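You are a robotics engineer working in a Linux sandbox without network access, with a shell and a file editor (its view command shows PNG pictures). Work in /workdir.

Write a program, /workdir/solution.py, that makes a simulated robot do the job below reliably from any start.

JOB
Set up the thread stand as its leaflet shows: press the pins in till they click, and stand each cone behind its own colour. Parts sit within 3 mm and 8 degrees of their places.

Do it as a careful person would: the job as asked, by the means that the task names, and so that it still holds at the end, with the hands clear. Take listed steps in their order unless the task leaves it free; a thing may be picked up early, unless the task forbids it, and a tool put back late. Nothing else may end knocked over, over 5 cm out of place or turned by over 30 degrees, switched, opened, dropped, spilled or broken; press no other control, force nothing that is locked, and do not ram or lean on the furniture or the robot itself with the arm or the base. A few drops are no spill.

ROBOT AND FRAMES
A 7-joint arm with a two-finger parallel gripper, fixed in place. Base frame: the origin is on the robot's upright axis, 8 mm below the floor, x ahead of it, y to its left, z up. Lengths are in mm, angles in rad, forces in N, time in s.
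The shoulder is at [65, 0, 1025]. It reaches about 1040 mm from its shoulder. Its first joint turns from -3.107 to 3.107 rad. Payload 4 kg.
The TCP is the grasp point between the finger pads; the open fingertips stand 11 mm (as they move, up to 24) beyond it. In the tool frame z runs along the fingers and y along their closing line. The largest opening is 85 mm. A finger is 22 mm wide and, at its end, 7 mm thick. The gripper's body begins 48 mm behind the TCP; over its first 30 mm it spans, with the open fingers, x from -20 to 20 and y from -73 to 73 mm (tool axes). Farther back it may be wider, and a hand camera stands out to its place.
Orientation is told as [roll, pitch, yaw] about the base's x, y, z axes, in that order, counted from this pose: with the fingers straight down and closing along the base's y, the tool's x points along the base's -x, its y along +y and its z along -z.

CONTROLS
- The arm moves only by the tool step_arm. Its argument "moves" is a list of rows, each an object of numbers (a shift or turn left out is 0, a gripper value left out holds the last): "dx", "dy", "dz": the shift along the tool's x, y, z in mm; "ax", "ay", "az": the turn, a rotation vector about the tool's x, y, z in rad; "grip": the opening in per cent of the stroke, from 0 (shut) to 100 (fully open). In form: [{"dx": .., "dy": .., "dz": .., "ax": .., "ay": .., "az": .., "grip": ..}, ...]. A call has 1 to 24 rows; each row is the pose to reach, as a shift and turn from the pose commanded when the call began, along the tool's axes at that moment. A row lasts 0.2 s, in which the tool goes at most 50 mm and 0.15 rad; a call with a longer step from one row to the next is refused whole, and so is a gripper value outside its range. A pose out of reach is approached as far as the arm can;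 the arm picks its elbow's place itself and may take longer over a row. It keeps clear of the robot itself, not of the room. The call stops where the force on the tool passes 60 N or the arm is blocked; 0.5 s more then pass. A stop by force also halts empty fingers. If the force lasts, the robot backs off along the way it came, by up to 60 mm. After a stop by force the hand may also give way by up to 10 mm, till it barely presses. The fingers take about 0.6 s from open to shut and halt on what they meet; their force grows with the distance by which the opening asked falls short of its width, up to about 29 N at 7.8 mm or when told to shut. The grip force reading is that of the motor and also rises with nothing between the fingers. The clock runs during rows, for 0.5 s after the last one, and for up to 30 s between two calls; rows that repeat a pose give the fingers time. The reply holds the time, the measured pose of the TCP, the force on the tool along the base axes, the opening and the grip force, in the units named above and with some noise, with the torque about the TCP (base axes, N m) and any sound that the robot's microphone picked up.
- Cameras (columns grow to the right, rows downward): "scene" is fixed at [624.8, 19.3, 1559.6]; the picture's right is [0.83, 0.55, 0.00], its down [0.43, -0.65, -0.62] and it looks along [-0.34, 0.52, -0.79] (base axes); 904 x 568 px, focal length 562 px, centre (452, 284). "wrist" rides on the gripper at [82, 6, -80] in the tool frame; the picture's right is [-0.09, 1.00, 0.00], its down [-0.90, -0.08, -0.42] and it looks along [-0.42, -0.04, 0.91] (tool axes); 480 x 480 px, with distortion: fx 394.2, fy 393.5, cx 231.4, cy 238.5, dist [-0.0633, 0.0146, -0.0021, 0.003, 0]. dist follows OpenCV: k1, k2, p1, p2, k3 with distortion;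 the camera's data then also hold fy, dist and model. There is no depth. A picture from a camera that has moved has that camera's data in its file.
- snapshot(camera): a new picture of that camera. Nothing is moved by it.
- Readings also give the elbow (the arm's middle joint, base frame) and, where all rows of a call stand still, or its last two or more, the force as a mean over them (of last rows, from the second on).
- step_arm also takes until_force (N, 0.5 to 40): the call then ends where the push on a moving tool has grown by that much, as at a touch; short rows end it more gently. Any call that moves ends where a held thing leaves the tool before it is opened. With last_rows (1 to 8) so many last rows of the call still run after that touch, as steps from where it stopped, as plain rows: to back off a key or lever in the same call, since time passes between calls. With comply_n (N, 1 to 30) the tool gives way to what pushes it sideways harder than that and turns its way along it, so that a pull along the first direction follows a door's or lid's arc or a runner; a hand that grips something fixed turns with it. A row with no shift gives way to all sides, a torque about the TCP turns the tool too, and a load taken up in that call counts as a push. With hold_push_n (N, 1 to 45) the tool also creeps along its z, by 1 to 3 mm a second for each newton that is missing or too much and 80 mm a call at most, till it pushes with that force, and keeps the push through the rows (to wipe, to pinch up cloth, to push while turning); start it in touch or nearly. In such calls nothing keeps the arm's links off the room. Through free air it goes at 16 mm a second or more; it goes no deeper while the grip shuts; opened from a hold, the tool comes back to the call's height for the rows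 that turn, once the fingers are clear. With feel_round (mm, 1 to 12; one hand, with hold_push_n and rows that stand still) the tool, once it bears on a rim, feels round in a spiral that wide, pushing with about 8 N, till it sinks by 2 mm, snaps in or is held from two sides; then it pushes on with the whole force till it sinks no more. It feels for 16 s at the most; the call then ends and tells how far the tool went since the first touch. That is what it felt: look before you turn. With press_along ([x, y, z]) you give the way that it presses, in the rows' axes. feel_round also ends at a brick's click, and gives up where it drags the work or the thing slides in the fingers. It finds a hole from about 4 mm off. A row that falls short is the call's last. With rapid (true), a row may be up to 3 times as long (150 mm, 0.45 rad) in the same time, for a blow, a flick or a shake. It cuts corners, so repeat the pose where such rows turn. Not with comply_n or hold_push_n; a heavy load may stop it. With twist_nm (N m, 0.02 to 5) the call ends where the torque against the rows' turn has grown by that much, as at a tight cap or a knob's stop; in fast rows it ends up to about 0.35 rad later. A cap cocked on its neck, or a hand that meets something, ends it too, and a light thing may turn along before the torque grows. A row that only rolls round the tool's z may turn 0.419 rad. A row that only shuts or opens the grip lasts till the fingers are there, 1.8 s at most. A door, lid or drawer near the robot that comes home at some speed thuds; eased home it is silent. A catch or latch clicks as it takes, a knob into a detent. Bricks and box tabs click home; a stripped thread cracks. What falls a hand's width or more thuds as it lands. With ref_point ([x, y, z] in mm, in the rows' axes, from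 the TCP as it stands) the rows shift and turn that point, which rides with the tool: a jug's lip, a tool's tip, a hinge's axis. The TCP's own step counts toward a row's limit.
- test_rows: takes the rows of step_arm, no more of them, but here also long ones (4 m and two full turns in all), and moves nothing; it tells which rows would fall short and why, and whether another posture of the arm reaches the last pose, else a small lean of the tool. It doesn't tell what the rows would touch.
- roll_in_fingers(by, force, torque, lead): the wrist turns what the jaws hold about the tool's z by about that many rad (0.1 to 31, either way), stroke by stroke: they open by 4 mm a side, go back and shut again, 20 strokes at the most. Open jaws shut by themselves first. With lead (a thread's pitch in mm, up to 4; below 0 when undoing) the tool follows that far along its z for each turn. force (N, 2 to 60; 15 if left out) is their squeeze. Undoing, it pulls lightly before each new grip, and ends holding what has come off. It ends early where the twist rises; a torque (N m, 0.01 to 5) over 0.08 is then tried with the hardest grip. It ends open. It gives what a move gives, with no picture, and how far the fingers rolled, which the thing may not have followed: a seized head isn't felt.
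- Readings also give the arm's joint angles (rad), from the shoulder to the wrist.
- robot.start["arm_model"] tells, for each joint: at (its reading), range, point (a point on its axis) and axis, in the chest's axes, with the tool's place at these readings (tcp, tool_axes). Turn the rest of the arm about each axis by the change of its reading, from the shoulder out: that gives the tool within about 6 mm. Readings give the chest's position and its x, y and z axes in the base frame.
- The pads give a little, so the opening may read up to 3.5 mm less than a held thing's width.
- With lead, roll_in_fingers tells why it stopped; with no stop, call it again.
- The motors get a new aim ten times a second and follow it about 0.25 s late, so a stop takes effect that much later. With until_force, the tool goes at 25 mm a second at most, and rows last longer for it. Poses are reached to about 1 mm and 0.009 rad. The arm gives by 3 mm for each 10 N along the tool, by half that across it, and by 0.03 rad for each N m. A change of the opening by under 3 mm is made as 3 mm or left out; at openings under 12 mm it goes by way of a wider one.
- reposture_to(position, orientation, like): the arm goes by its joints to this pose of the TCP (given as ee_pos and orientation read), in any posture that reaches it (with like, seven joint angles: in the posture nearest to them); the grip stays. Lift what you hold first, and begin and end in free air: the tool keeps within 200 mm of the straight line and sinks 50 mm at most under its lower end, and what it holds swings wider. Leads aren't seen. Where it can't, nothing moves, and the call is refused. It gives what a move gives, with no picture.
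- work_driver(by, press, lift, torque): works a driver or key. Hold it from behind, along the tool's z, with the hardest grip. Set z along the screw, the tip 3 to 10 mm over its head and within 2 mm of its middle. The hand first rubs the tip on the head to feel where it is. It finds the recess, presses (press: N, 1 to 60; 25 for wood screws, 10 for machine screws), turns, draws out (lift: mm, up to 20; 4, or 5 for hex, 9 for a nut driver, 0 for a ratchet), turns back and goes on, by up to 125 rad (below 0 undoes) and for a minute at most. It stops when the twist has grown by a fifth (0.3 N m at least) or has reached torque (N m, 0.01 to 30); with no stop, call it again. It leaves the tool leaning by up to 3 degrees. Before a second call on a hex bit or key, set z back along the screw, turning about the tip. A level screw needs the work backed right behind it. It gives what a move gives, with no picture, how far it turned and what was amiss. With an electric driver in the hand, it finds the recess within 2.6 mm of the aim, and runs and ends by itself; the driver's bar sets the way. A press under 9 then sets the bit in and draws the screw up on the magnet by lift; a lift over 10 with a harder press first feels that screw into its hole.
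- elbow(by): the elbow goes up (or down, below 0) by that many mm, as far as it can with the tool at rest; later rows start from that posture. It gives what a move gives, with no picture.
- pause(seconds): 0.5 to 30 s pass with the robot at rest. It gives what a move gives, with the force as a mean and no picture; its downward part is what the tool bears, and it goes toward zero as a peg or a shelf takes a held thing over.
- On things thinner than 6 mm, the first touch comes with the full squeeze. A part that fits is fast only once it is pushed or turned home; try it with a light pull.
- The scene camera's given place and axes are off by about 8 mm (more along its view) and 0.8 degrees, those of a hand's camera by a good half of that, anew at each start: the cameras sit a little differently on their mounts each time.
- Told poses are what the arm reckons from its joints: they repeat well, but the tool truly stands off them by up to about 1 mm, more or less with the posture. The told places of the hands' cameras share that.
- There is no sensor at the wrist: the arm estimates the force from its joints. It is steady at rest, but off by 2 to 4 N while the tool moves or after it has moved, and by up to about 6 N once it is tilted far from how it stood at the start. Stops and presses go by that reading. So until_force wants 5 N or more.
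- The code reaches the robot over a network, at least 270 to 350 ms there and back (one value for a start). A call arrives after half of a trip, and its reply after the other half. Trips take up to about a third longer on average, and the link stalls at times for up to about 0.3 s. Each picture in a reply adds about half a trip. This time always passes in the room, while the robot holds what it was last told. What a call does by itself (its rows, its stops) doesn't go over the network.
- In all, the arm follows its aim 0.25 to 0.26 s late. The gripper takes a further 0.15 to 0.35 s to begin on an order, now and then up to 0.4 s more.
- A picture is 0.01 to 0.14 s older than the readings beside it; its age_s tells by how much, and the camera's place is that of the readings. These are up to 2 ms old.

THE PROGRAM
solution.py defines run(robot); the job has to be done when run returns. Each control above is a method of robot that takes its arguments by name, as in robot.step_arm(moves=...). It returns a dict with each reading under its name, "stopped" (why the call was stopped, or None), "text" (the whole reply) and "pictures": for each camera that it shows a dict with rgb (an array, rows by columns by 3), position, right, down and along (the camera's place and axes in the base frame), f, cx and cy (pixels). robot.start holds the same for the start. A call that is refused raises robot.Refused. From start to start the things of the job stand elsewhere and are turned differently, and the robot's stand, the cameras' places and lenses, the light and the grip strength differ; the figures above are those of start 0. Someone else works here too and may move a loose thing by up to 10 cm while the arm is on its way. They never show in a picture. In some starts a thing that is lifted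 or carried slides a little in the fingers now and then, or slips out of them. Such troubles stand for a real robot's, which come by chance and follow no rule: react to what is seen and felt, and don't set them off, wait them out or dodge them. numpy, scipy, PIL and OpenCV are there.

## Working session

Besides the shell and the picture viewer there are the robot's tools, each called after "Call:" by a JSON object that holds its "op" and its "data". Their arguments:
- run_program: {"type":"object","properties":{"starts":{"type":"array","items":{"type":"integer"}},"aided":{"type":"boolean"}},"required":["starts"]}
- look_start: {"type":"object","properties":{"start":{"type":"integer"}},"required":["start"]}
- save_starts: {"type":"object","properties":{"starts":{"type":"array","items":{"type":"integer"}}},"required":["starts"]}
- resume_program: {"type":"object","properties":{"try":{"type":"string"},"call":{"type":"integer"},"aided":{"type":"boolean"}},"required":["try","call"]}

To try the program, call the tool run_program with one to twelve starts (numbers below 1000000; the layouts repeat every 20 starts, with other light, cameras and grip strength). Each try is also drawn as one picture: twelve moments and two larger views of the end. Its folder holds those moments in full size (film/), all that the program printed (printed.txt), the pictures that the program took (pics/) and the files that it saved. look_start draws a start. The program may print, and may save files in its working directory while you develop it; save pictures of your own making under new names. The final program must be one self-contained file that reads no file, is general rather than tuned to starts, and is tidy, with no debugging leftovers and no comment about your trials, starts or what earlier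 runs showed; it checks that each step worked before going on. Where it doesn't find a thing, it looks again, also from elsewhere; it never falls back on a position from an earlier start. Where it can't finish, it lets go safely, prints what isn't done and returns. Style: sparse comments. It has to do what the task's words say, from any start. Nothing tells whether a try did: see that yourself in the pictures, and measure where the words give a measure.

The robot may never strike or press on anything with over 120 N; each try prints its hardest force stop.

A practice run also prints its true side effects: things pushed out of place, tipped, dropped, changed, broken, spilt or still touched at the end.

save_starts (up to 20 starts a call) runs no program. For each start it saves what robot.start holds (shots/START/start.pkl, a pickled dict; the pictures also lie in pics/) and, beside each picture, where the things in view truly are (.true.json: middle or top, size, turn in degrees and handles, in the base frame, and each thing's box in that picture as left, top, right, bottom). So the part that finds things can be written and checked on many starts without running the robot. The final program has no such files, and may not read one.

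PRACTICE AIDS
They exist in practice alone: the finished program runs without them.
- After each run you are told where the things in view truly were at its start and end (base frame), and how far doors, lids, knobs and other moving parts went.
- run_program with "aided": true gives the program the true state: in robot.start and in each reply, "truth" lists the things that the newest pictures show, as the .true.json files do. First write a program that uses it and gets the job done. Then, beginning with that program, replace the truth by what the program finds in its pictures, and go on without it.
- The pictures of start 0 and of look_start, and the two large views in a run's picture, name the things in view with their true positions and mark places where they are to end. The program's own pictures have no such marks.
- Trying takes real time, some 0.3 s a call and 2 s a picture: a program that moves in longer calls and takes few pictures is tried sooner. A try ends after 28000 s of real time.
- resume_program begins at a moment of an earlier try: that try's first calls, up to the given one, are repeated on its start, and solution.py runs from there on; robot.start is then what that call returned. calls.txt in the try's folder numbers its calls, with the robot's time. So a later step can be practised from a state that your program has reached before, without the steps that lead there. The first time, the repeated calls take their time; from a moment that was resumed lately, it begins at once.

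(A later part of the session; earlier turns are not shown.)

```bash
cd /workdir && cat src/p3_bench.py src/p4_find.py
```

```text
@functools.lru_cache(maxsize=None)
def hand_model(opening):
    centres, axes, halves = map(np.array, zip(*hand_boxes(opening)))
    signs = np.array(list(itertools.product((-1, 1), repeat=3)))
    corners = centres[:, None] + (signs * halves[:, None]) @ axes.transpose(0, 2, 1)
    return centres, axes, halves, corners.reshape(-1, 3)


def hand_distance(points, opening):
    """Distance from the hand to the nearest of the points (tool frame), AMPLE at most."""
    centres, axes, halves, corners = hand_model(round(opening))
    points = points[((points > corners.min(0) - AMPLE) & (points < corners.max(0) + AMPLE)).all(1)]
    outside = abs((points - centres[:, None]) @ axes) - halves[:, None]
    return norm(np.maximum(outside, 0)).min(initial=AMPLE)


def over(box, points, margin=0.0):
    x, y = points[..., 0], points[..., 1]
    return (x > box[0] - margin) & (x < box[1] + margin) & (y > box[2] - margin) & (y < box[3] + margin)


class Bench:
    """What is known of the things on the table."""

    def __init__(self):
        self.plate = self.rack = self.felt = self.held = None
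        self.parts = []
        self.backdrop = np.zeros((0, 3))
        self.unexplored = TABLE + 270

    def others(self, *parts):
        return [p for p in (self.plate, self.rack, *self.parts) if p is not None and p not in parts]

    def missing(self, kind):
        return len(KIT[kind].seats) - sum(part.kind == kind for part in [*self.parts, self.held] if part)

    def seat(self, kind, k):
        """A part as it stands when it is on its k-th seat."""
        return Part(kind, self.plate.scale, self.plate.at(KIT[kind].seats[k]), self.plate.R)

    def seated(self, kind, k):
        return next((part for part in self.parts if (part.kind, part.seat) == (kind, k)), None)

    def loose(self):
        return [part for part in self.parts if part.seat is None]

    def move_plate(self, seen):
        for part in self.parts:
            if part.seat is not None:
                part.adopt(part.seen_from(self.plate.p, self.plate.R).carried(seen.p, seen.R))
        self.plate.adopt(seen)

    def level(self, height):
        return self.rack.at(Z * height)[2]

    def floor(self, points, margin=0.0):
        """Height of the mat, or of what covers it, under the points."""
        z = np.full(points.shape[:-1], self.level(BOARD[4]))
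        for frame, box in ((self.rack, BOARD), (self.rack, RACK), (self.rack, BLOCK), (self.plate, PLATE)):
            z = np.where(over(box, frame.local(points), margin), self.level(box[5]), z)
        return z

    def grid(self, area, cell):
        """Points on the floor over an area (x0, x1, y0, y1) of the board's frame."""
        x, y = np.meshgrid(np.arange(*area[:2], cell), np.arange(*area[2:], cell))
        points = self.rack.at(np.stack([x, y, 0 * x], -1))
        points[..., 2] = self.floor(points)
        return points

    def rested(self, part):
        """The part raised or lowered till it touches the floor."""
        return part.posed(part.p + Z * (self.floor(part.skin, -2) - part.skin[:, 2]).max(), part.R)

    def laid(self, part):
        """The lying part at the slope, near its own, that lets it sink lowest."""
        side = unit(np.cross(Z, part.R[:, 2]))
        ways = [self.rested(part.turned(side * a)) for a in np.arange(-0.15, 0.151, 0.01)]
        way = min(ways, key=lambda way: way.middle[2] + 10 * abs(way.tilt - part.tilt))
        return way if abs(way.middle[2] - part.middle[2]) < 7 else part

    def clearing(self, part):
        """The roomiest place on the felt, rather near the plate."""
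        spots = self.grid((-380, 381, -60, 61), 10).reshape(-1, 3)
        spots = spots[spots[:, 2] < self.rack.p[2] + 1]
        taken = np.vstack([other.skin[:, :2] for other in self.others(part)])
        room = np.minimum(KDTree(taken).query(spots[:, :2])[0], 115)
        return spots[np.argmax(room - 0.03 * norm(spots - self.plate.p))]

    def gaps(self, poses, opening, held=None, ignore=()):
        """For each pose, the room in mm round the hand and what it holds."""
        cloud = np.vstack([self.backdrop] + [part.skin for part in self.others(*ignore)])
        corners = hand_model(round(opening))[3]
        tree = KDTree(cloud) if held else None
        gaps = []
        for p, R in poses:
            hand = p + corners @ R.T
            gap = min(hand_distance((cloud - p) @ R, opening), hand[:, 2].min() - self.unexplored)
            if self.rack:
                gap = min(gap, 4 * (hand[:, 2] - self.floor(hand, 3)).min())
            if held:
                load = p + held.skin @ R.T
                gap = min(gap, tree.query(load)[0].min(), (load[:, 2] - self.floor(load)).min())
            gaps.append(gap)
        return np.array(gaps)


def hue(colour):
    """A colour's hue and saturation as a complex number."""
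    return colour @ np.exp(2j * np.pi * np.arange(3) / 3) / (colour.sum(-1) + 0.1)


def greenness(colour):
    return (hue(colour) * np.exp(-2.65j)).real


def pair_colours(first, second):
    """Index pairs of like colours; only how the colours of each set differ from each other counts."""
    def traits(colours):
        hues, shades = hue(colours), np.log(colours.mean(1))
        hues, shades = ((x - x.mean()) / (x.std() + 1e-6) for x in (hues, shades))
        return np.c_[hues.real, hues.imag, 0.4 * shades]

    return zip(*linear_sum_assignment(traits(np.array(first)) @ traits(np.array(second)).T, maximize=True))


def dark_spots(view, share):
    """Pixels at the middles of small round spots with less than that share of the brightness round them."""
    grey = view.smooth.max(2)
    paper = cv2.morphologyEx(grey, cv2.MORPH_CLOSE, cv2.getStructuringElement(cv2.MORPH_ELLIPSE, (29, 29)))
    _, _, stats, centres = cv2.connectedComponentsWithStats(((grey < share * paper) & (paper > 70)).astype(np.uint8))
    w, h, area = stats[:, 2:].T
    return centres[(area > 12) & (area < 600) & (area > 0.6 * w * h) & (abs(w - h) < 0.3 * (w + h))]


def find_plate(view):
    """The plate, known by its row of four holes and its outline round them."""
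    best, least = None, 0.4
    for centres in filter(len, (dark_spots(view, share) for share in (0.5, 0.68, 0.85))):
        spots = view.onto(centres, view.eye[2] - 1) - view.eye
        for a, b in itertools.permutations(spots, 2):
            pitch = norm(b - a) / 3
            if 0.08 < pitch < 0.6 and all(norm(spots - a - (b - a) * k / 3).min() < 0.04 * pitch for k in (1, 2)):
                plate = Part("plate", 0.96, np.zeros(3), turn(Z * heading(b - a)))
                plate.p = view.eye + (a + b) / 2 * 66 * plate.scale / pitch - plate.at(HOLES.mean(0))
                plate = fit(plate, [view], [3, 3, 3, 0, 0, 0.02], windows=(6, 4, 2.5, 2))
                if plate.score > least:
                    best, least = plate, plate.score
    return best


def clear_marks(view, plate):
    """The holes and dots that show well; glare can wash a dot out."""
    marks = np.r_[HOLES, DOTS]
    points = plate.at(marks)
    contrast = (view.colours(plate.at(marks + 12 * X)) - view.colours(points)).sum(1)
    return marks[view.framed(view.project(points), 14) & view.shows(points) & (contrast > 25)]


def spot_centre(view, centre, radius):
    """The pixel at the middle of a dark disc that lies level near the given centre."""
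    rays = circle(0, 0, 0, 16)[:, :3] / 16
    t = np.linspace(0.3, 1.55, 41) * radius
    for _ in range(3):
        profile = view.sample(view.project(centre + rays[:, None] * t[:, None])).sum(2)
        slope = ndimage.gaussian_filter1d(profile, 2.5, axis=1, order=1, mode="nearest")
        weight = np.maximum(slope - slope.max(1, keepdims=True) / 2, 0) + 1e-9
        rim = weight @ t / weight.sum(1)
        ring = least_squares(lambda x: rays[:, :2] @ x[:2] + x[2] - rim, [0, 0, radius], loss="cauchy", f_scale=0.2)
        centre = centre + [*ring.x[:2], 0]
    return view.project(centre)


def calibrate(sightings):
    """The camera's correction, the plate and the misfit in pixels, from (view, rough plate) pairs."""
    seen = []
    for view, plate in sightings:
        clear = clear_marks(view, plate)
        seen.append((view, clear, np.reshape([spot_centre(view, p, 5.2) for p in plate.at(clear)], (-1, 2))))

    def plate_of(x):
        return Part("plate", x[10], x[6:9], turn(Z * x[9]))

    def misfit(x):
        errors = [10 * x[:3], 0.02 * x[3:6]]
        for view, clear, pixels in seen:
            view.correct(x[:6])
            errors.append((view.project(plate_of(x).at(clear)) - pixels).ravel())
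        return np.concatenate(errors)

    rough = sightings[0][1]
    x = least_squares(misfit, np.r_[np.zeros(6), rough.p, heading(rough.R[:, 0]), rough.scale], x_scale="jac").x
    x = least_squares(misfit, x, x_scale="jac", loss="cauchy", f_scale=0.7).x
    return x[:6], plate_of(x), np.median(abs(misfit(x)))


def felt_colour(views, bench):
    points = bench.grid((-400, 400, -120, 120), 10).reshape(-1, 3)
    return np.median(np.vstack([view.colours(points[view.shows(points)]) for view in views]), 0)


def backdrop(views, bench):
    """Points on the leaflet: it leans back from where the mat's green ends behind the board."""
    grid = bench.grid((-450, 451, 146, 400), 2)[:, ::4]
    green = np.any([view.framed(view.project(grid)) & (greenness(view.colours(grid) / bench.felt) > 0.04)
                    for view in views], 0)
    covered = ndimage.binary_opening(~green, np.ones((5, 13)))
    covered[-1] = True
    rows = []
    for height in np.r_[0:30:6, 30:265:18]:
        first = ndimage.minimum_filter1d(covered.argmax(0), 1 + 2 * int(height / 30 + 0.7))
        rows.append(grid[first, np.arange(len(first))] + height * (Z + 0.55 * bench.rack.R[:, 1]))
    return np.vstack(rows)


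def news(view, earlier, bench):
    """The view, blind to the hand and to the edges that the earlier views show in the same places."""
    h, w = view.rgb.shape[:2]
    rays = view.onto(np.indices((w, h)).T, view.eye[2] - 1).reshape(h, w, 3) - view.eye
    ground = view.eye + rays * (view.eye[2] - bench.level(BOARD[4]))
    for z in map(bench.level, (BOARD[5], RACK[5], PLATE[5])):
        higher = view.eye + rays * (view.eye[2] - z)
        ground = np.where((bench.floor(higher) > z - 1)[..., None], higher, ground)
    way = unit(cv2.GaussianBlur(view.grain, (0, 0), 1.5))
    known = np.zeros((h, w), np.float32)
    for old in earlier:
        known = np.maximum(known, (cv2.GaussianBlur(old.grain_at(ground)[0], (0, 0), 1.5) * way).sum(2))
    hand = hidden(ground[::4, ::4].reshape(-1, 3), view.eye, view.in_the_way).reshape(known[::4, ::4].shape)
    known += cv2.resize(ndimage.maximum_filter(hand, 5).astype(np.uint8), (w, h))
    view = copy.copy(view)
    view.heed = np.clip((0.35 - known[..., None]) / 0.2, 0, 1)
    view.grain = view.grain * view.heed
    return view


def peaks(score, apart, count=40):
    tops = np.argwhere((score == ndimage.maximum_filter(score, apart)) & (score > 0))
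    return [tuple(tops[k]) for k in np.argsort(-score[tuple(tops.T)])[:count]]


def vacant(grid, bench):
    """Where no known part stands, on this side of the leaflet."""
    taken = np.vstack([bench.plate.at([SOCKET])] + [part.skin for part in bench.parts])[:, :2]
    foot, spots = (bench.rack.local(p) for p in (bench.backdrop[bench.backdrop[:, 2] < bench.level(-5)], grid))
    in_front = spots[..., 1] < np.interp(spots[..., 0], foot[:, 0], foot[:, 1]) + 10
    return in_front & (KDTree(taken).query(grid[..., :2], distance_upper_bound=9)[0] > 8)


def standing_guesses(kind, views, bench, area):
    """Slides the upright part's outline over the area."""
    grid = bench.grid(area, 1.3 if kind == "mast" else 2.5)
    score = np.zeros(grid.shape[:2])
    part = Part(kind, bench.rack.scale, grid[0, 0], bench.rack.R)
    for i, j in itertools.product(*(range(0, n, 28) for n in score.shape)):
        tile = grid[i:i + 28, j:j + 28]
        part = part.posed(tile.mean((0, 1)), part.R)
        shifts = tile.reshape(-1, 3) - part.p
        support = rate(part, views, np.c_[shifts, 0 * shifts], part.p, doubt=100)
        score[i:i + 28, j:j + 28] = support.reshape(tile.shape[:2])
    return [part.posed(grid[ij], part.R) for ij in peaks(score * vacant(grid, bench), 11)]


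def lying_guesses(kind, views, bench, area, heights=(-8, 0, 8, 17)):
    """Turns and slides the outline of a part that lies flat over pictures made from above."""
    cell, board, stance = 1.5, bench.rack, turn(Y * KIT[kind].repose)
    part = Part(kind, 1.0, np.zeros(3), stance)
    part.p = -part.middle * [1, 1, 0] - Z * part.skin[:, 2].min()
    edges = part.shape.outline(part.local(Z * 2000))
    points, tangents = part.at(edges[:, :3]), edges[:, 3:] @ stance.T
    flat, half = abs(tangents[:, 2]) < 0.7, int(norm(points).max() / cell) + 2
    yaws = np.arange(0, np.pi * (2 if kind in ("holder", "cone") else 1), 1.5 / half)
    patterns = np.zeros((len(yaws), 2, 2 * half + 1, 2 * half + 1), np.float32)
    for yaw, pattern in zip(yaws, patterns):
        x, y, _ = np.round(half + turn(Z * yaw) @ points[flat].T / cell).astype(int)
        angle = 2 * (heading(tangents[flat].T) + yaw)
        pattern[:, y, x] = -np.cos(angle), -np.sin(angle)
    grid = bench.grid(np.add(area, [-60, 60, -60, 60]), cell)
    floor, highest = grid[..., 2].copy(), ndimage.maximum_filter(grid[..., 2], 2 * half)
    best = np.zeros(grid.shape)
    for z in map(bench.level, heights):
        grid[..., 2] = z + board.scale * np.median(points[:, 2])
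        grain, seen = map(sum, zip(*(view.grain_at(grid) for view in views)))
        grain, possible = (grain / (seen + 0.5)).astype(np.float32), (floor < z + 2) & (highest > z - 2)
        for yaw, pattern in zip(yaws, patterns):
            score = sum(cv2.filter2D(grain[..., k], -1, pattern[k], borderType=cv2.BORDER_CONSTANT) for k in (0, 1))
            better = possible & (score > best[..., 0])
            best[better, 0], best[better, 1:] = score[better], (yaw, z)
    return [Part(kind, board.scale, np.r_[grid[ij][:2], best[ij][2]] + board.scale * R @ part.p, R @ stance)
            for ij in peaks(best[..., 0] * vacant(grid, bench), 15) for R in [board.R @ turn(Z * best[ij][1])]]


def colour_of(part, views, bench):
    """The part's colour as a multiple of the felt's, or None where it doesn't show."""
    points = part.middle + 0.6 * (part.skin - part.middle)
    samples = np.vstack([view.colours(points[view.shows(points, near_sight(part, view, bench.others(part)))])
                         for view in views])
    return np.median(samples, 0) / bench.felt if len(samples) > 10 else None


def suits(kind, colour):
    """Whether a part of this kind could have that colour."""
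    if colour is None:
        return False
    if kind == "holder":
        return colour.mean() < 0.75 and abs(hue(colour)) < 0.07
    if kind == "cone":
        return abs(hue(colour)) > 0.05
    if kind == "bar":
        return colour.mean() > 0.6 and greenness(colour) > 0.015
    return colour.mean() > 0.4 and greenness(colour) < 0.04 and abs(hue(colour)) < 0.08


def likeness(part):
    """The least score of a true find."""
    return KIT[part.kind].likeness - 0.13 * part.lying


def surplus(part):
    return part.score - likeness(part)


def along_gleam(part, views):
    """A lying pin has faint edges, so it is centred on the bright streak along its back."""
    if part.kind != "pin" or not part.lying or not views:
        return part
    side, t = unit(np.cross(Z, part.R[:, 2])), np.linspace(0.1, 0.9, 15)
    back = part.p + np.outer(t, part.top - part.p) + 3 * Z
    ends = np.array(list(itertools.product(np.arange(-6, 6.1, 0.5), repeat=2)))
    lines = back + (ends @ [1 - t, t])[..., None] * side
    gleam = sum(weight * view.colours(lines + d * side).sum(2) @ view.shows(back)
                for view in views for d, weight in ((0, 2), (4, -1), (-4, -1)))
    a, b = ends[gleam.argmax()]
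    return part.nudged(np.r_[side * (a + b) / 2, Z * (b - a) / norm(part.top - part.p)], part.middle)


def by_eyelets(bar, views, bench, others):
    """The bar on its side if its eyelets show next to it, else the bar as it is."""
    best, least = bar, 0.4
    for roll in () if bar.lying else (np.pi / 2, -np.pi / 2):
        side = bench.rested(bar.turned(bar.R[:, 0] * (roll - np.arcsin(bar.R[2, 1]))))
        side = fit(search(side, views, [3, 3, 3, 0, 0, 0], others=others), views, [3, 3, 3, 0.05, 0.05, 0.05], others=others)
        rings = fit(Part("eyelets", side.scale, side.p, side.R), views, [1, 1, 1, 0.01, 0.01, 0.01])
        if rings.score > least:
            best, least = side, rings.score
    return best


def askew(guess, bench):
    """Other ways that the part could rest there, and how far to search round each."""
    if guess.kind == "bar":
        return [guess.turned(guess.R[:, 0] * a) for a in (-0.5, -0.25, 0, 0.25, 0.5)], [5, 5, 6, 0.12, 0.06, 0.03]
    if guess.lying:
        side, slope = unit(np.cross(Z, guess.R[:, 2])), KIT[guess.kind].repose - guess.tilt
        ways = [guess.turned(side * (slope + a)).turned(Z * yaw) for yaw in (0, np.pi) for a in (-0.2, 0, 0.2)]
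        return [bench.rested(way) for way in ways], [8, 5, 8, 0.05, 0.12, 0]
    if guess.kind == "holder":
        tips = [guess.R @ turn(Z * k * np.pi / 4) @ X * 0.35 for k in range(8)] + [guess.R[:, 0] * np.pi]
        return [guess.turned(tip) for tip in tips], [6, 6, 7, 0.12, 0.12, 0]
    return [guess.turned(Z * a) for a in (-0.52, 0, 0.52) if guess.kind == "mast"], [3, 3, 0, 0.02, 0.02, 0.26]


def settle(guess, views, bench, enough=0.6):
    """The guess fitted to the pictures; unless that fits well enough, it is also tried askew."""
    def merit(part):
        on_an_edge = np.ptp([bench.floor(part.skin, margin) for margin in (-6, 6)]) > 0
        return part.score - (0.12 < part.tilt < 1.2) * (0.04 if on_an_edge else 0.15)

    others = bench.others(guess)
    if guess.kind == "bar" or guess.tilt > 0.1:
        best = search(guess, views, [4, 4, 3, 0, 0, 0.03], others=others)
        best = fit(best, views, [4, 4, 2, 0.02, 0.02, 0.2], others=others)
    else:
        best = search(guess, views, [3, 3, 0, 0, 0, 0], others=others)
        best = fit(best, views, [3, 3, 0.5, 0.006, 0.006, 0.2], others=others)
    ways, spread = askew(guess, bench)
    least = merit(best) + 0.02 * (guess.tilt < 0.1)
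    for way in ways if merit(best) < enough else ():
        way = search(way, views, spread, frame=guess.R, others=others)
        way = fit(way, views, [4, 4, 4, 0.1, 0.1, 0.1], others=others)
        if merit(way) > least:
            best, least = way, merit(way)
    if best.kind == "bar":
        return by_eyelets(best, views, bench, others)
    return bench.laid(along_gleam(best, views)) if best.lying else best


def on_seat(seat, views, others):
    """The part as it shows on this seat, at any height of its travel."""
    half = KIT[seat.kind].travel / 2
    higher = search(seat.posed(seat.p + Z * half, seat.R), views, [1, 1, half, 0.03, 0.03, 0], others=others)
    home = search(seat, views, [1, 1, 1, 0.03, 0.03, 0], seat.p, others=others)
    higher, home = (fit(part, views, [0.5, 0.5, 2, 0.02, 0.02, 0.03], part.p, others=others) for part in (higher, home))
    return higher if higher.score > home.score + 0.05 else home


def sits(part, seat):
    """Whether a part shows on its seat; heights show less exactly than places."""
    error = part.middle - seat.middle
    return norm(error[:2]) < 3 and abs(error[2]) < 6 and part.tilt < 0.1


def overlaps(part, other):
    if other.seat is not None and other.kind != part.kind and norm((part.p - other.p)[:2]) < 3:
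        return False
    core = other.local(part.middle + 0.5 * (part.skin - part.middle))
    inside = np.any([(core @ planes[:, :3].T < planes[:, 3] + 2).all(1) for planes in other.shape.solids], 0)
    return inside.mean() > 0.3


def finds(guesses, views, bench):
    """What could be a missing part among the guesses, the likeliest first."""
    def credible(part):
        return part.middle[2] > bench.floor(part.middle, -2) and suits(part.kind, colour_of(part, views, bench))

    guesses = guesses[:2] + list(filter(credible, guesses[2:]))
    found = [settle(guess, views, bench) for k, guess in enumerate(guesses) if k < bench.missing(guess.kind) + 7]
    return sorted(filter(credible, found), key=lambda part: -part.score)


def usual_finds(kind, views, bench, area):
    """What could be a part of this kind that is in its store, or stands as it is laid out."""
    stored = [Part(kind, bench.rack.scale, bench.rack.at(spot), bench.rack.R) for spot in KIT[kind].stores]
    if kind == "bar":
        guesses = lying_guesses(kind, views, bench, area)
    else:
        guesses = standing_guesses(kind, views, bench, area)
    return [settle(part, views, bench) for part in stored] + finds(guesses, views, bench)
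```

```bash
cd /workdir && cat src/p5_arm.py src/p6_eyes.py
```

```text
RISES = (0, 30, 60, 100, 140, 190, 240)


class Trouble(Exception):
    """A step did not go as planned."""


def attitude(roll, pitch, yaw):
    return Rotation.from_euler("xyz", [roll, pitch, yaw]).as_matrix() @ DOWN


def raised(pose, by):
    return pose[0] + Z * by, pose[1]


def backed(pose, by):
    """The pose drawn back as steeply as the plane of the pads allows."""
    y = pose[1][:, 1]
    return pose[0] + by * unit(Z - y[2] * y), pose[1]


class Arm:
    """Moves the tool to poses (position, axes) in the base frame, clear of the bench's things."""

    UPPER, FORE, HAND = 421, 314, 310

    def __init__(self, robot, bench):
        self.robot, self.bench = robot, bench
        self.reading = start = robot.start
        self.shoulder = np.add(start["chest position"], start["arm_model"]["point"][1])
        self.pose = p, R = self.measured
        camera = View(start["pictures"]["wrist"])
        self.mount = R.T @ (camera.eye - p), R.T @ camera.R
        self.fix = np.zeros(6)
        self.clicked = False

    @property
    def measured(self):
        return np.array(self.reading["ee_pos"], float), attitude(*self.reading["orientation"])

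    @property
    def opening(self):
        return self.reading["opening"]

    @property
    def held(self):
        return self.bench.held

    def snap(self):
        picture = self.robot.snapshot(camera="wrist")["pictures"]["wrist"]
        return View(picture, self.fix, self.mount, self.opening)

    def wrist(self, pose):
        return pose[0] - self.HAND * pose[1][:, 2] - self.shoulder

    def high_elbow(self, wrist):
        out = unit(wrist)
        along = min((self.UPPER ** 2 - self.FORE ** 2 + wrist @ wrist) / (2 * norm(wrist)), self.UPPER)
        return along * out + np.sqrt(self.UPPER ** 2 - along ** 2) * unit(Z - out[2] * out)

    def strain(self, pose):
        """How near the joints are to their limits: 0 at ease, 1 where the reach ends."""
        wrist, R = self.wrist(pose), pose[1]
        fore = unit(wrist - self.high_elbow(wrist))
        hinge = unit(np.cross(fore, R[:, 2]))
        bend, twist, roll = np.arccos(np.clip(
            [fore @ R[:, 2], hinge @ unit(np.cross(Z, wrist)), -hinge @ R[:, 1]], -1, 1))
        return max(0, (norm(wrist) - 650) / 72, (340 - norm(wrist)) / 65, (0.6 - bend) / 0.35,
                   (bend - 1.7) / 0.27, (twist - 0.9) / 0.9, (roll - 2.1) / 0.65)

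    def within_reach(self, pose):
        wrist = self.wrist(pose)
        return pose[0] + unit(wrist) * (np.clip(norm(wrist), 276, 721) - norm(wrist)), pose[1]

    def lean_and_yaw(self, pose):
        """The tool's lean, and its yaw as the last joint has to count it."""
        lean = swing(-Z, pose[1][:, 2])
        bearing = heading(self.wrist(pose))
        return np.r_[lean, bearing - (bearing - heading(turn(-lean) @ -pose[1][:, 0])) % (2 * np.pi)]

    def between(self, a, b, stride=42.0):
        """Poses from a (left out) to b, with a soft start and end."""
        first, last = self.lean_and_yaw(a), self.lean_and_yaw(b)
        if norm(rotvec(a[1].T @ b[1])) < 0.2 and norm(b[0] - a[0]) < 100:
            last[3] = first[3] + (last[3] - first[3] + np.pi) % (2 * np.pi) - np.pi
        n = int(max(norm(b[0] - a[0]) / stride, norm(last - first) / 0.12)) + 1
        shares = [1.0] if n == 1 else np.r_[np.arange(n) + 0.5, n] / n
        return [(a[0] + t * (b[0] - a[0]), turn(x[:3]) @ attitude(0, 0, x[3]))
                for t in shares for x in [first + t * (last - first)]]

    def arch(self, start, goal, opening, held):
        """Poses that lead up, across and down to the goal, or None; slow where room is scarce."""
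        ends = self.bench.gaps([start, goal], opening, held)
        limit = max(1.1, self.strain(start) + 0.1)
        for (room, stride), rise in itertools.product(((AMPLE - 1, 42), (12, 25), (6, 12)), RISES):
            z = max(start[0][2], goal[0][2]) + rise
            corners = [start, raised(start, z - start[0][2]), raised(goal, z - goal[0][2]), goal]
            path = []
            for a, b, need in zip(corners, corners[1:], (min(TIGHT, ends[0] - 1), room, TIGHT)):
                if need == room or norm(a[0] - b[0]) > 0.01:
                    fine = [self.within_reach(pose) for pose in self.between(a, b, stride / 2)]
                    if max(map(self.strain, fine)) > limit or self.bench.gaps(fine, opening, held).min() < need:
                        break
                    path += [self.within_reach(pose) for pose in self.between(a, b, stride)]
            else:
                return path + [goal]
        return None

    def free(self, pose, opening, held):
        return self.strain(pose) <= 1 and self.bench.gaps([pose], opening, held)[0] >= TIGHT

    def detours(self, pose):
        p, R = pose
        upright = attitude(0, 0, self.lean_and_yaw(pose)[3])
        return [(p + 30 * Z, upright)] + [(p + turn(Z * k * np.pi / 4) @ [110, 0, 20], R) for k in range(8)]

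    def route(self, start, goal, opening, held=None):
        """One arch to the goal, else two by way of a pose near either end, else None."""
        if not self.free(goal, opening, held):
            return None
        path = self.arch(start, goal, opening, held)
        for via in map(self.within_reach, self.detours(start) + self.detours(goal)):
            if not path and self.free(via, opening, held):
                first = self.arch(start, via, opening, held)
                second = first and self.arch(via, goal, opening, held)
                path = second and first + second
        return path

    def step(self, poses, opening=None, **options):
        """One call of step_arm; tells why it stopped early, if it did."""
        p, R = self.pose
        rows = [dict(zip(("dx", "dy", "dz", "ax", "ay", "az"), np.r_[R.T @ (q - p), rotvec(R.T @ Q)].tolist()))
                for q, Q in poses]
        if opening is not None:
            rows = [dict(row, grip=float(np.clip(opening / 0.85, 0, 100))) for row in rows]
        self.reading = reply = self.robot.step_arm(moves=rows, **options)
        self.clicked |= any(word in str(reply.get("heard")) for word in ("snap", "click"))
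        stopped = reply["stopped"] or next((key for key in reply if key.startswith("out of reach")), None)
        self.pose = poses[-1]
        if stopped and "row's line" in stopped:
            way = unit(self.pose[0] - p)
            self.pose = p + way * (way @ (self.measured[0] - p)), self.pose[1]
        elif stopped:
            self.pose = self.measured
        if self.held and (self.opening < 4 or "left the tool" in str(stopped)):
            kind, self.bench.held = self.held.kind, None
            raise Trouble(f"the {kind} slipped out of the fingers")
        return stopped

    def follow(self, poses, opening=None):
        for k in range(0, len(poses), 22):
            stopped = self.step(poses[k:k + 22], opening)
            if stopped:
                raise Trouble(f"the arm did not get there ({stopped})")
        # Only a share of the error that is left repeats in the next move.
        (p, R), (q, Q) = self.pose, self.measured
        self.pose = p + 0.3 * (q - p), turn(0.3 * rotvec(Q @ R.T)) @ R

    def go(self, goal, opening=None):
        self.follow(self.between(self.pose, goal) + [goal], opening)

    def touch(self, goal, force, slow=10):
        """Goes toward the goal, the last mm slowly; tells how far short of it the hand stays."""
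        p, R = goal
        back, length = unit(self.pose[0] - p), norm(self.pose[0] - p) + 1e-6
        left = np.r_[np.arange(0, min(slow, length), 1.7), np.arange(slow, length, max(5, length / 17))]
        self.step([(p + back * d, R) for d in left[::-1]], until_force=force)
        return back @ (self.measured[0] - p)

    def give(self, force):
        """How far the tool shifts and turns under a force on it."""
        p, R = self.measured
        levers = p - [self.shoulder, self.reading["elbow"], p - self.HAND * R[:, 2]]
        bends = np.cross(levers, force) * [[1e-6], [1e-6], [3e-6]]
        return np.cross(bends, levers).sum(0) + R @ (force @ R * [0.15, 0.15, 0.3]), bends.sum(0)

    def press(self, lowest, most=49):
        """Presses straight down, harder and harder, till it clicks or is that low; gives the height reached."""
        (x, y, _), R = self.pose
        for force in [*range(10, most, 4), most, most]:
            z, (shift, bend) = self.measured[0][2], self.give(force * Z)
            if self.clicked or z < lowest or self.step([([x, y, z] - shift, turn(-bend) @ R)] * 2):
                break
        z = self.measured[0][2]
        self.go((np.array([x, y, z]), R))
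        return z

    def grip(self, opening):
        self.step([self.pose] * 3, opening)

    def rise(self, by):
        self.follow([self.within_reach(pose) for pose in self.between(self.pose, backed(self.pose, by), 15)])

    def unwind(self):
        """Turns the last joint away from the end of its range."""
        (p, R), roll = self.pose, self.reading["joint angles"][6]
        if abs(roll) > 2.5:
            self.follow([(p, R @ turn(Z * np.sign(roll) * 0.12 * k)) for k in range(1, 7)])

    def travel(self, goal, opening=None):
        sag = self.shoulder[2] + self.high_elbow(self.wrist(self.pose))[2] - self.reading["elbow"][2]
        if sag > 25:
            self.reading = self.robot.elbow(by=float(sag - 4))
        path = self.route(self.pose, goal, opening or self.opening, self.held)
        if path is None:
            raise Trouble("no free way for the hand")
        self.follow(path, opening)
        p, R = self.measured
        if norm(p - goal[0]) > 1.5 or norm(rotvec(R.T @ goal[1])) > 0.012:
            self.pose = p, R
            self.go(goal)

    def look(self, target, distance, yaw=None, pitch=0.3, roll=0.0):
        """A picture of the target, taken as nearly in the wished attitude as the arm can."""
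        sight = self.mount[0] + distance * self.mount[1] @ unit(np.array([0, -0.1, 1]))
        wish = self.lean_and_yaw(self.pose)[3] if yaw is None else yaw
        choices = []
        for change in itertools.product(np.arange(-3, 4) * 0.2, np.arange(-3, 4) * 0.2, np.arange(-6, 7) * 0.5):
            R = attitude(*np.add(change, [roll, pitch, wish]))
            pose = self.within_reach((target - R @ sight, R))
            shift, strain = norm(pose[0] + R @ sight - target) / distance, self.strain(pose)
            if strain < 1 and shift < 0.25:
                choices.append((norm(np.multiply(change, [1, 1, 0.5])) + 2 * shift + 0.2 * strain, pose))
        choices.sort(key=lambda choice: choice[0])
        opening = self.opening if self.held else 85
        for pose in itertools.islice((pose for _, pose in choices if self.free(pose, opening, self.held)), 12):
            if self.route(self.pose, pose, self.opening, self.held):
                self.travel(pose)
                if self.opening < 80 and not self.held:
                    self.grip(85)
                view = self.snap()
                if self.held:
                    load = self.held.carried(*view.tool)
                    for planes in load.shape.solids:
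                        view.block(planes, load.p, load.R)
                return view
        raise Trouble("no place to look from")


# Where to look (x, y in the board's frame), and the hand's yaw against the board in quarter turns.
OVERVIEW = ((-300, 0, 1), (-140, 30, 1), (20, 0, 1), (170, 40, 1), (300, -40, 1), (410, 40, 1), (370, 70, 2))
CROSSWISE = ((420, -40, 0.2), (250, 60, 0.2), (80, -60, 0.2), (-90, 60, 0.2), (-280, 0, 1.8), (-60, -40, 2), (120, 60, 2))
OUTSKIRTS = ((540, -60, 1), (500, 200, 1), (280, 240, 1), (40, 240, 1), (-200, 240, 1), (-430, 180, 1), (-500, -60, 1))
NEAR, WIDE = (-500, 540, -210, 260), (-660, 680, -260, 430)
FAINT, SURE = 0.27, 0.08


class Eyes:
    """Finds the things with the hand's camera and keeps the bench up to date."""

    def __init__(self, arm):
        self.arm, self.bench = arm, arm.bench
        self.dots, self.first_views = None, ()

    def sight_plate(self):
        """Looks where the scene camera points, then farther and farther from there."""
        scene = View(self.arm.robot.start["pictures"]["scene"])
        aim = scene.onto(scene.centre, TABLE + 100)[0] - 100 * Z
        fan = [[*(self.arm.shoulder[:2] + r * np.array([np.cos(a), np.sin(a)])), TABLE]
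               for r in (450, 650) for a in np.arange(-2.4, 2.5, 0.4)]
        targets = [aim, aim] + sorted(np.array(fan), key=lambda p: norm(p - aim))
        for target, pitch in zip(targets, itertools.cycle((0.3, -0.1))):
            try:
                view = self.arm.look(target, 430, heading(target - self.arm.shoulder) - np.pi / 2, pitch)
            except Trouble:
                continue
            plate = find_plate(view)
            if plate:
                return view, plate
        raise Trouble("the stand's base was not found")

    def measure_plate(self):
        """Sees the plate from several sides, which also tells how the camera sits on the hand."""
        arm, bench = self.arm, self.bench
        arm.unwind()
        sightings = [self.sight_plate()]
        rough = sightings[0][1]
        bench.unexplored = rough.p[2] + 150
        middle, yaw = rough.at([0, -25, 18]), heading(rough.R[:, 0])
        for distance, spin, pitch, roll in ((300, 0, 0.3, 0.3), (290, 0, 0, -0.2), (290, -1.57, 0.6, 0),
                                            (290, -1.57, 0, 0), (300, -3.14, 0.1, 0), (330, -3.14, 0.4, 0.2),
                                            (330, -2.3, 0.3, 0), (330, -0.8, 0.3, 0)):
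            view = arm.look(middle, distance, yaw + spin, pitch, roll)
            plate = find_plate(view)
            if plate:
                sightings.append((view, plate))
            if len(sightings) >= 6:
                arm.fix, bench.plate, misfit = calibrate(sightings)
                if misfit < 0.5:
                    bench.rack = Part("rack", bench.plate.scale, bench.plate.p, bench.plate.R)
                    return [view for view, _ in sightings]
        raise Trouble("the stand's base could not be measured")

    def sweep(self, places):
        board, views = self.bench.rack, []
        self.bench.unexplored = board.p[2] + 190
        for x, y, quarters in places:
            with contextlib.suppress(Trouble):
                views.append(self.arm.look(board.at([x, y, 0]), 400, heading(board.R[:, 0]) - quarters * np.pi / 2))
        self.bench.unexplored = 0
        if not views:
            raise Trouble("the table cannot be looked over")
        return views

    def enter(self, part, views):
        """Adds the part to the bench if it is missing and the find can be believed."""
        bench = self.bench
        part.colour = colour_of(part, views, bench)
        if bench.missing(part.kind) and surplus(part) > 0 and part.colour is not None:
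            if not any(overlaps(part, other) for other in bench.others()):
                bench.parts.append(part)

    def survey(self):
        arm, bench = self.arm, self.bench
        close_views = self.measure_plate()
        views = self.sweep(OVERVIEW)
        arm.fix, bench.plate, _ = calibrate([(view, bench.plate) for view in close_views + views])
        bench.rack = Part("rack", bench.plate.scale, bench.plate.p, bench.plate.R)
        bench.felt = felt_colour(views, bench)
        bench.backdrop = backdrop(views, bench)
        self.dots = [np.mean([view.colours(dot)[0] for view in close_views + views if view.shows(dot)[0]], 0)
                     for dot in bench.plate.at(DOTS)[:, None]]
        for kind in ("pin", "mast", "cone", "holder", "bar"):
            for part in usual_finds(kind, views, bench, NEAR):
                self.enter(part, views)
        for part in bench.loose():
            part.adopt(max(part, settle(part, views, bench), key=lambda find: find.score))
        if any(map(bench.missing, KIT)):
            self.seek()
        self.first_views = close_views + views

    def inspect(self, find):
        """Views of the find from three sides close by."""
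        yaw = heading(find.p - self.arm.shoulder) - np.pi
        distance = 210 + norm(find.skin - find.middle).max()
        views = []
        for spin in (1.4, 0, -1.4):
            with contextlib.suppress(Trouble):
                views.append(self.arm.look(find.middle, distance, yaw + spin, pitch=0.1))
        return views

    def close_look(self, find):
        """The find as it shows close by, and those views; what lies flat has to be new in its place."""
        views = self.inspect(find)
        if find.lying:
            views = [news(view, self.first_views, self.bench) for view in views]
        return settle(find, views, self.bench, enough=1), views

    def refresh(self, views):
        """Follows what has shifted a little and forgets what is gone."""
        bench = self.bench
        if not self.check_plate(views):
            x, y, _ = bench.rack.local(bench.plate.p)
            shifts = bench.grid((x - 130, x + 130, y - 130, y + 130), 2).reshape(-1, 3) - bench.plate.p
            steps = np.c_[shifts * [1, 1, 0], 0 * shifts]
            plate = bench.plate.nudged(steps[rate(bench.plate, views, steps, bench.plate.p).argmax()], bench.plate.p)
            bench.move_plate(search(plate, views, [20, 20, 0, 0, 0, 0.25], count=8000))
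            self.check_plate(views)
        for part in bench.loose():
            part.adopt(settle(part, views, bench))
            if surplus(part) < 2 * SURE * part.lying:
                bench.parts.remove(part)

    def candidates(self, kind, views, area):
        bench = self.bench
        found = usual_finds(kind, views, bench, area)
        found += [on_seat(bench.seat(kind, k), views, bench.others()) for k in range(len(KIT[kind].seats))]
        if kind != "bar":
            changes = [news(view, self.first_views, bench) for view in views]
            found += finds(lying_guesses(kind, changes, bench, area), changes, bench)
        return sorted(found, key=surplus, reverse=True)

    def seek(self):
        """Looks over the table, then from other sides and farther out, till every part is found."""
        def promising(find):
            known = bench.others() + [part for part, _ in doubtful if part.kind == find.kind]
            return bench.missing(find.kind) and surplus(find) > -SURE and not any(overlaps(find, o) for o in known)

        bench, views, doubtful = self.bench, [], []
        for places, area in ((OVERVIEW, NEAR), (CROSSWISE, NEAR), (OUTSKIRTS, WIDE)):
            views += self.sweep(places)
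            self.refresh(views)
            bench.backdrop = backdrop([*self.first_views, *views], bench)
            for kind in filter(bench.missing, KIT):
                found = filter(promising, self.candidates(kind, views, area))
                for part, close in map(self.close_look, itertools.islice(found, bench.missing(kind) + 2)):
                    if surplus(part) > SURE:
                        self.enter(part, close)
                    else:
                        doubtful.append((part, close))
            if not any(map(bench.missing, KIT)):
                return
        for part, close in sorted(doubtful, key=lambda look: -surplus(look[0])):
            self.enter(part, close)

    def check_plate(self, views, *in_the_way):
        plate, others = self.bench.plate, [*self.bench.parts, *in_the_way]
        seen = search(plate, views, [4, 4, 0, 0, 0, 0.02], others=others)
        seen = fit(seen, views, [2, 2, 0, 0, 0, 0.005], others=others, prior=plate)
        if seen.score > 0.45:
            self.bench.move_plate(seen)
        return seen.score > 0.45

    def check_loose(self, part):
        """The part as it shows under the open fingers."""
        view, others = self.arm.snap(), self.bench.others(part)
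        lean = 0.004 if part.tilt < 0.1 else 0.03
        seen = search(part, [view], [6, 6, 0, 0, 0, 0.1 * part.lying], others=others)
        seen = fit(seen, [view], [3, 3, 0.5, lean, lean, 0.05], others=others, prior=part)
        if seen.score < min(FAINT, 0.7 * likeness(part) + 0.04):
            raise Trouble(f"the {part.kind} is not where it was")
        return along_gleam(seen, [view])

    def check_held(self, view):
        """The held part as it shows; where it has slid in the fingers, that is noted."""
        p, R = view.tool
        part, pivot = self.bench.held.carried(p, R), p + PAD * R[:, 2]
        kept = fit(part, [view], [0.8, 0.5, 0.4, 0.005, 0.015, 0.005], pivot, R)
        askew = search(part, [view], [6, 0, 12, 0, 0.35, 0], pivot, R, count=2500)
        slips = [fit(askew, [view], [1, 0.5, 5, 0.005, 0.08, 0.005], pivot, R, prior=part)]
        down = unit(R[2, 1] * R[:, 1] - Z)
        for way in [down] + [part.R[:, 0], -part.R[:, 0]] * (part.kind == "bar"):
            for length in np.arange(3, ((pivot - part.skin) @ way).max() + 4, 3):
                slip = part.posed(part.p + length * way, part.R)
                slips.append(fit(slip, [view], [0.8, 0.5, 1.5, 0.005, 0.015, 0.005], pivot, R))
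        slid = max(slips, key=lambda slip: slip.score)
        moved = norm(view.project(slid.skin) - view.project(part.skin)).max()
        if slid.score < kept.score + 0.04 or moved < 4.5:
            return kept
        self.bench.held = slid.seen_from(p, R)
        return slid

    def check_seated(self, kind, k, views):
        seat = self.bench.seat(kind, k)
        seen = on_seat(seat, views, self.bench.others(self.bench.seated(kind, k)))
        return seen.score > FAINT and sits(seen, seat)
```

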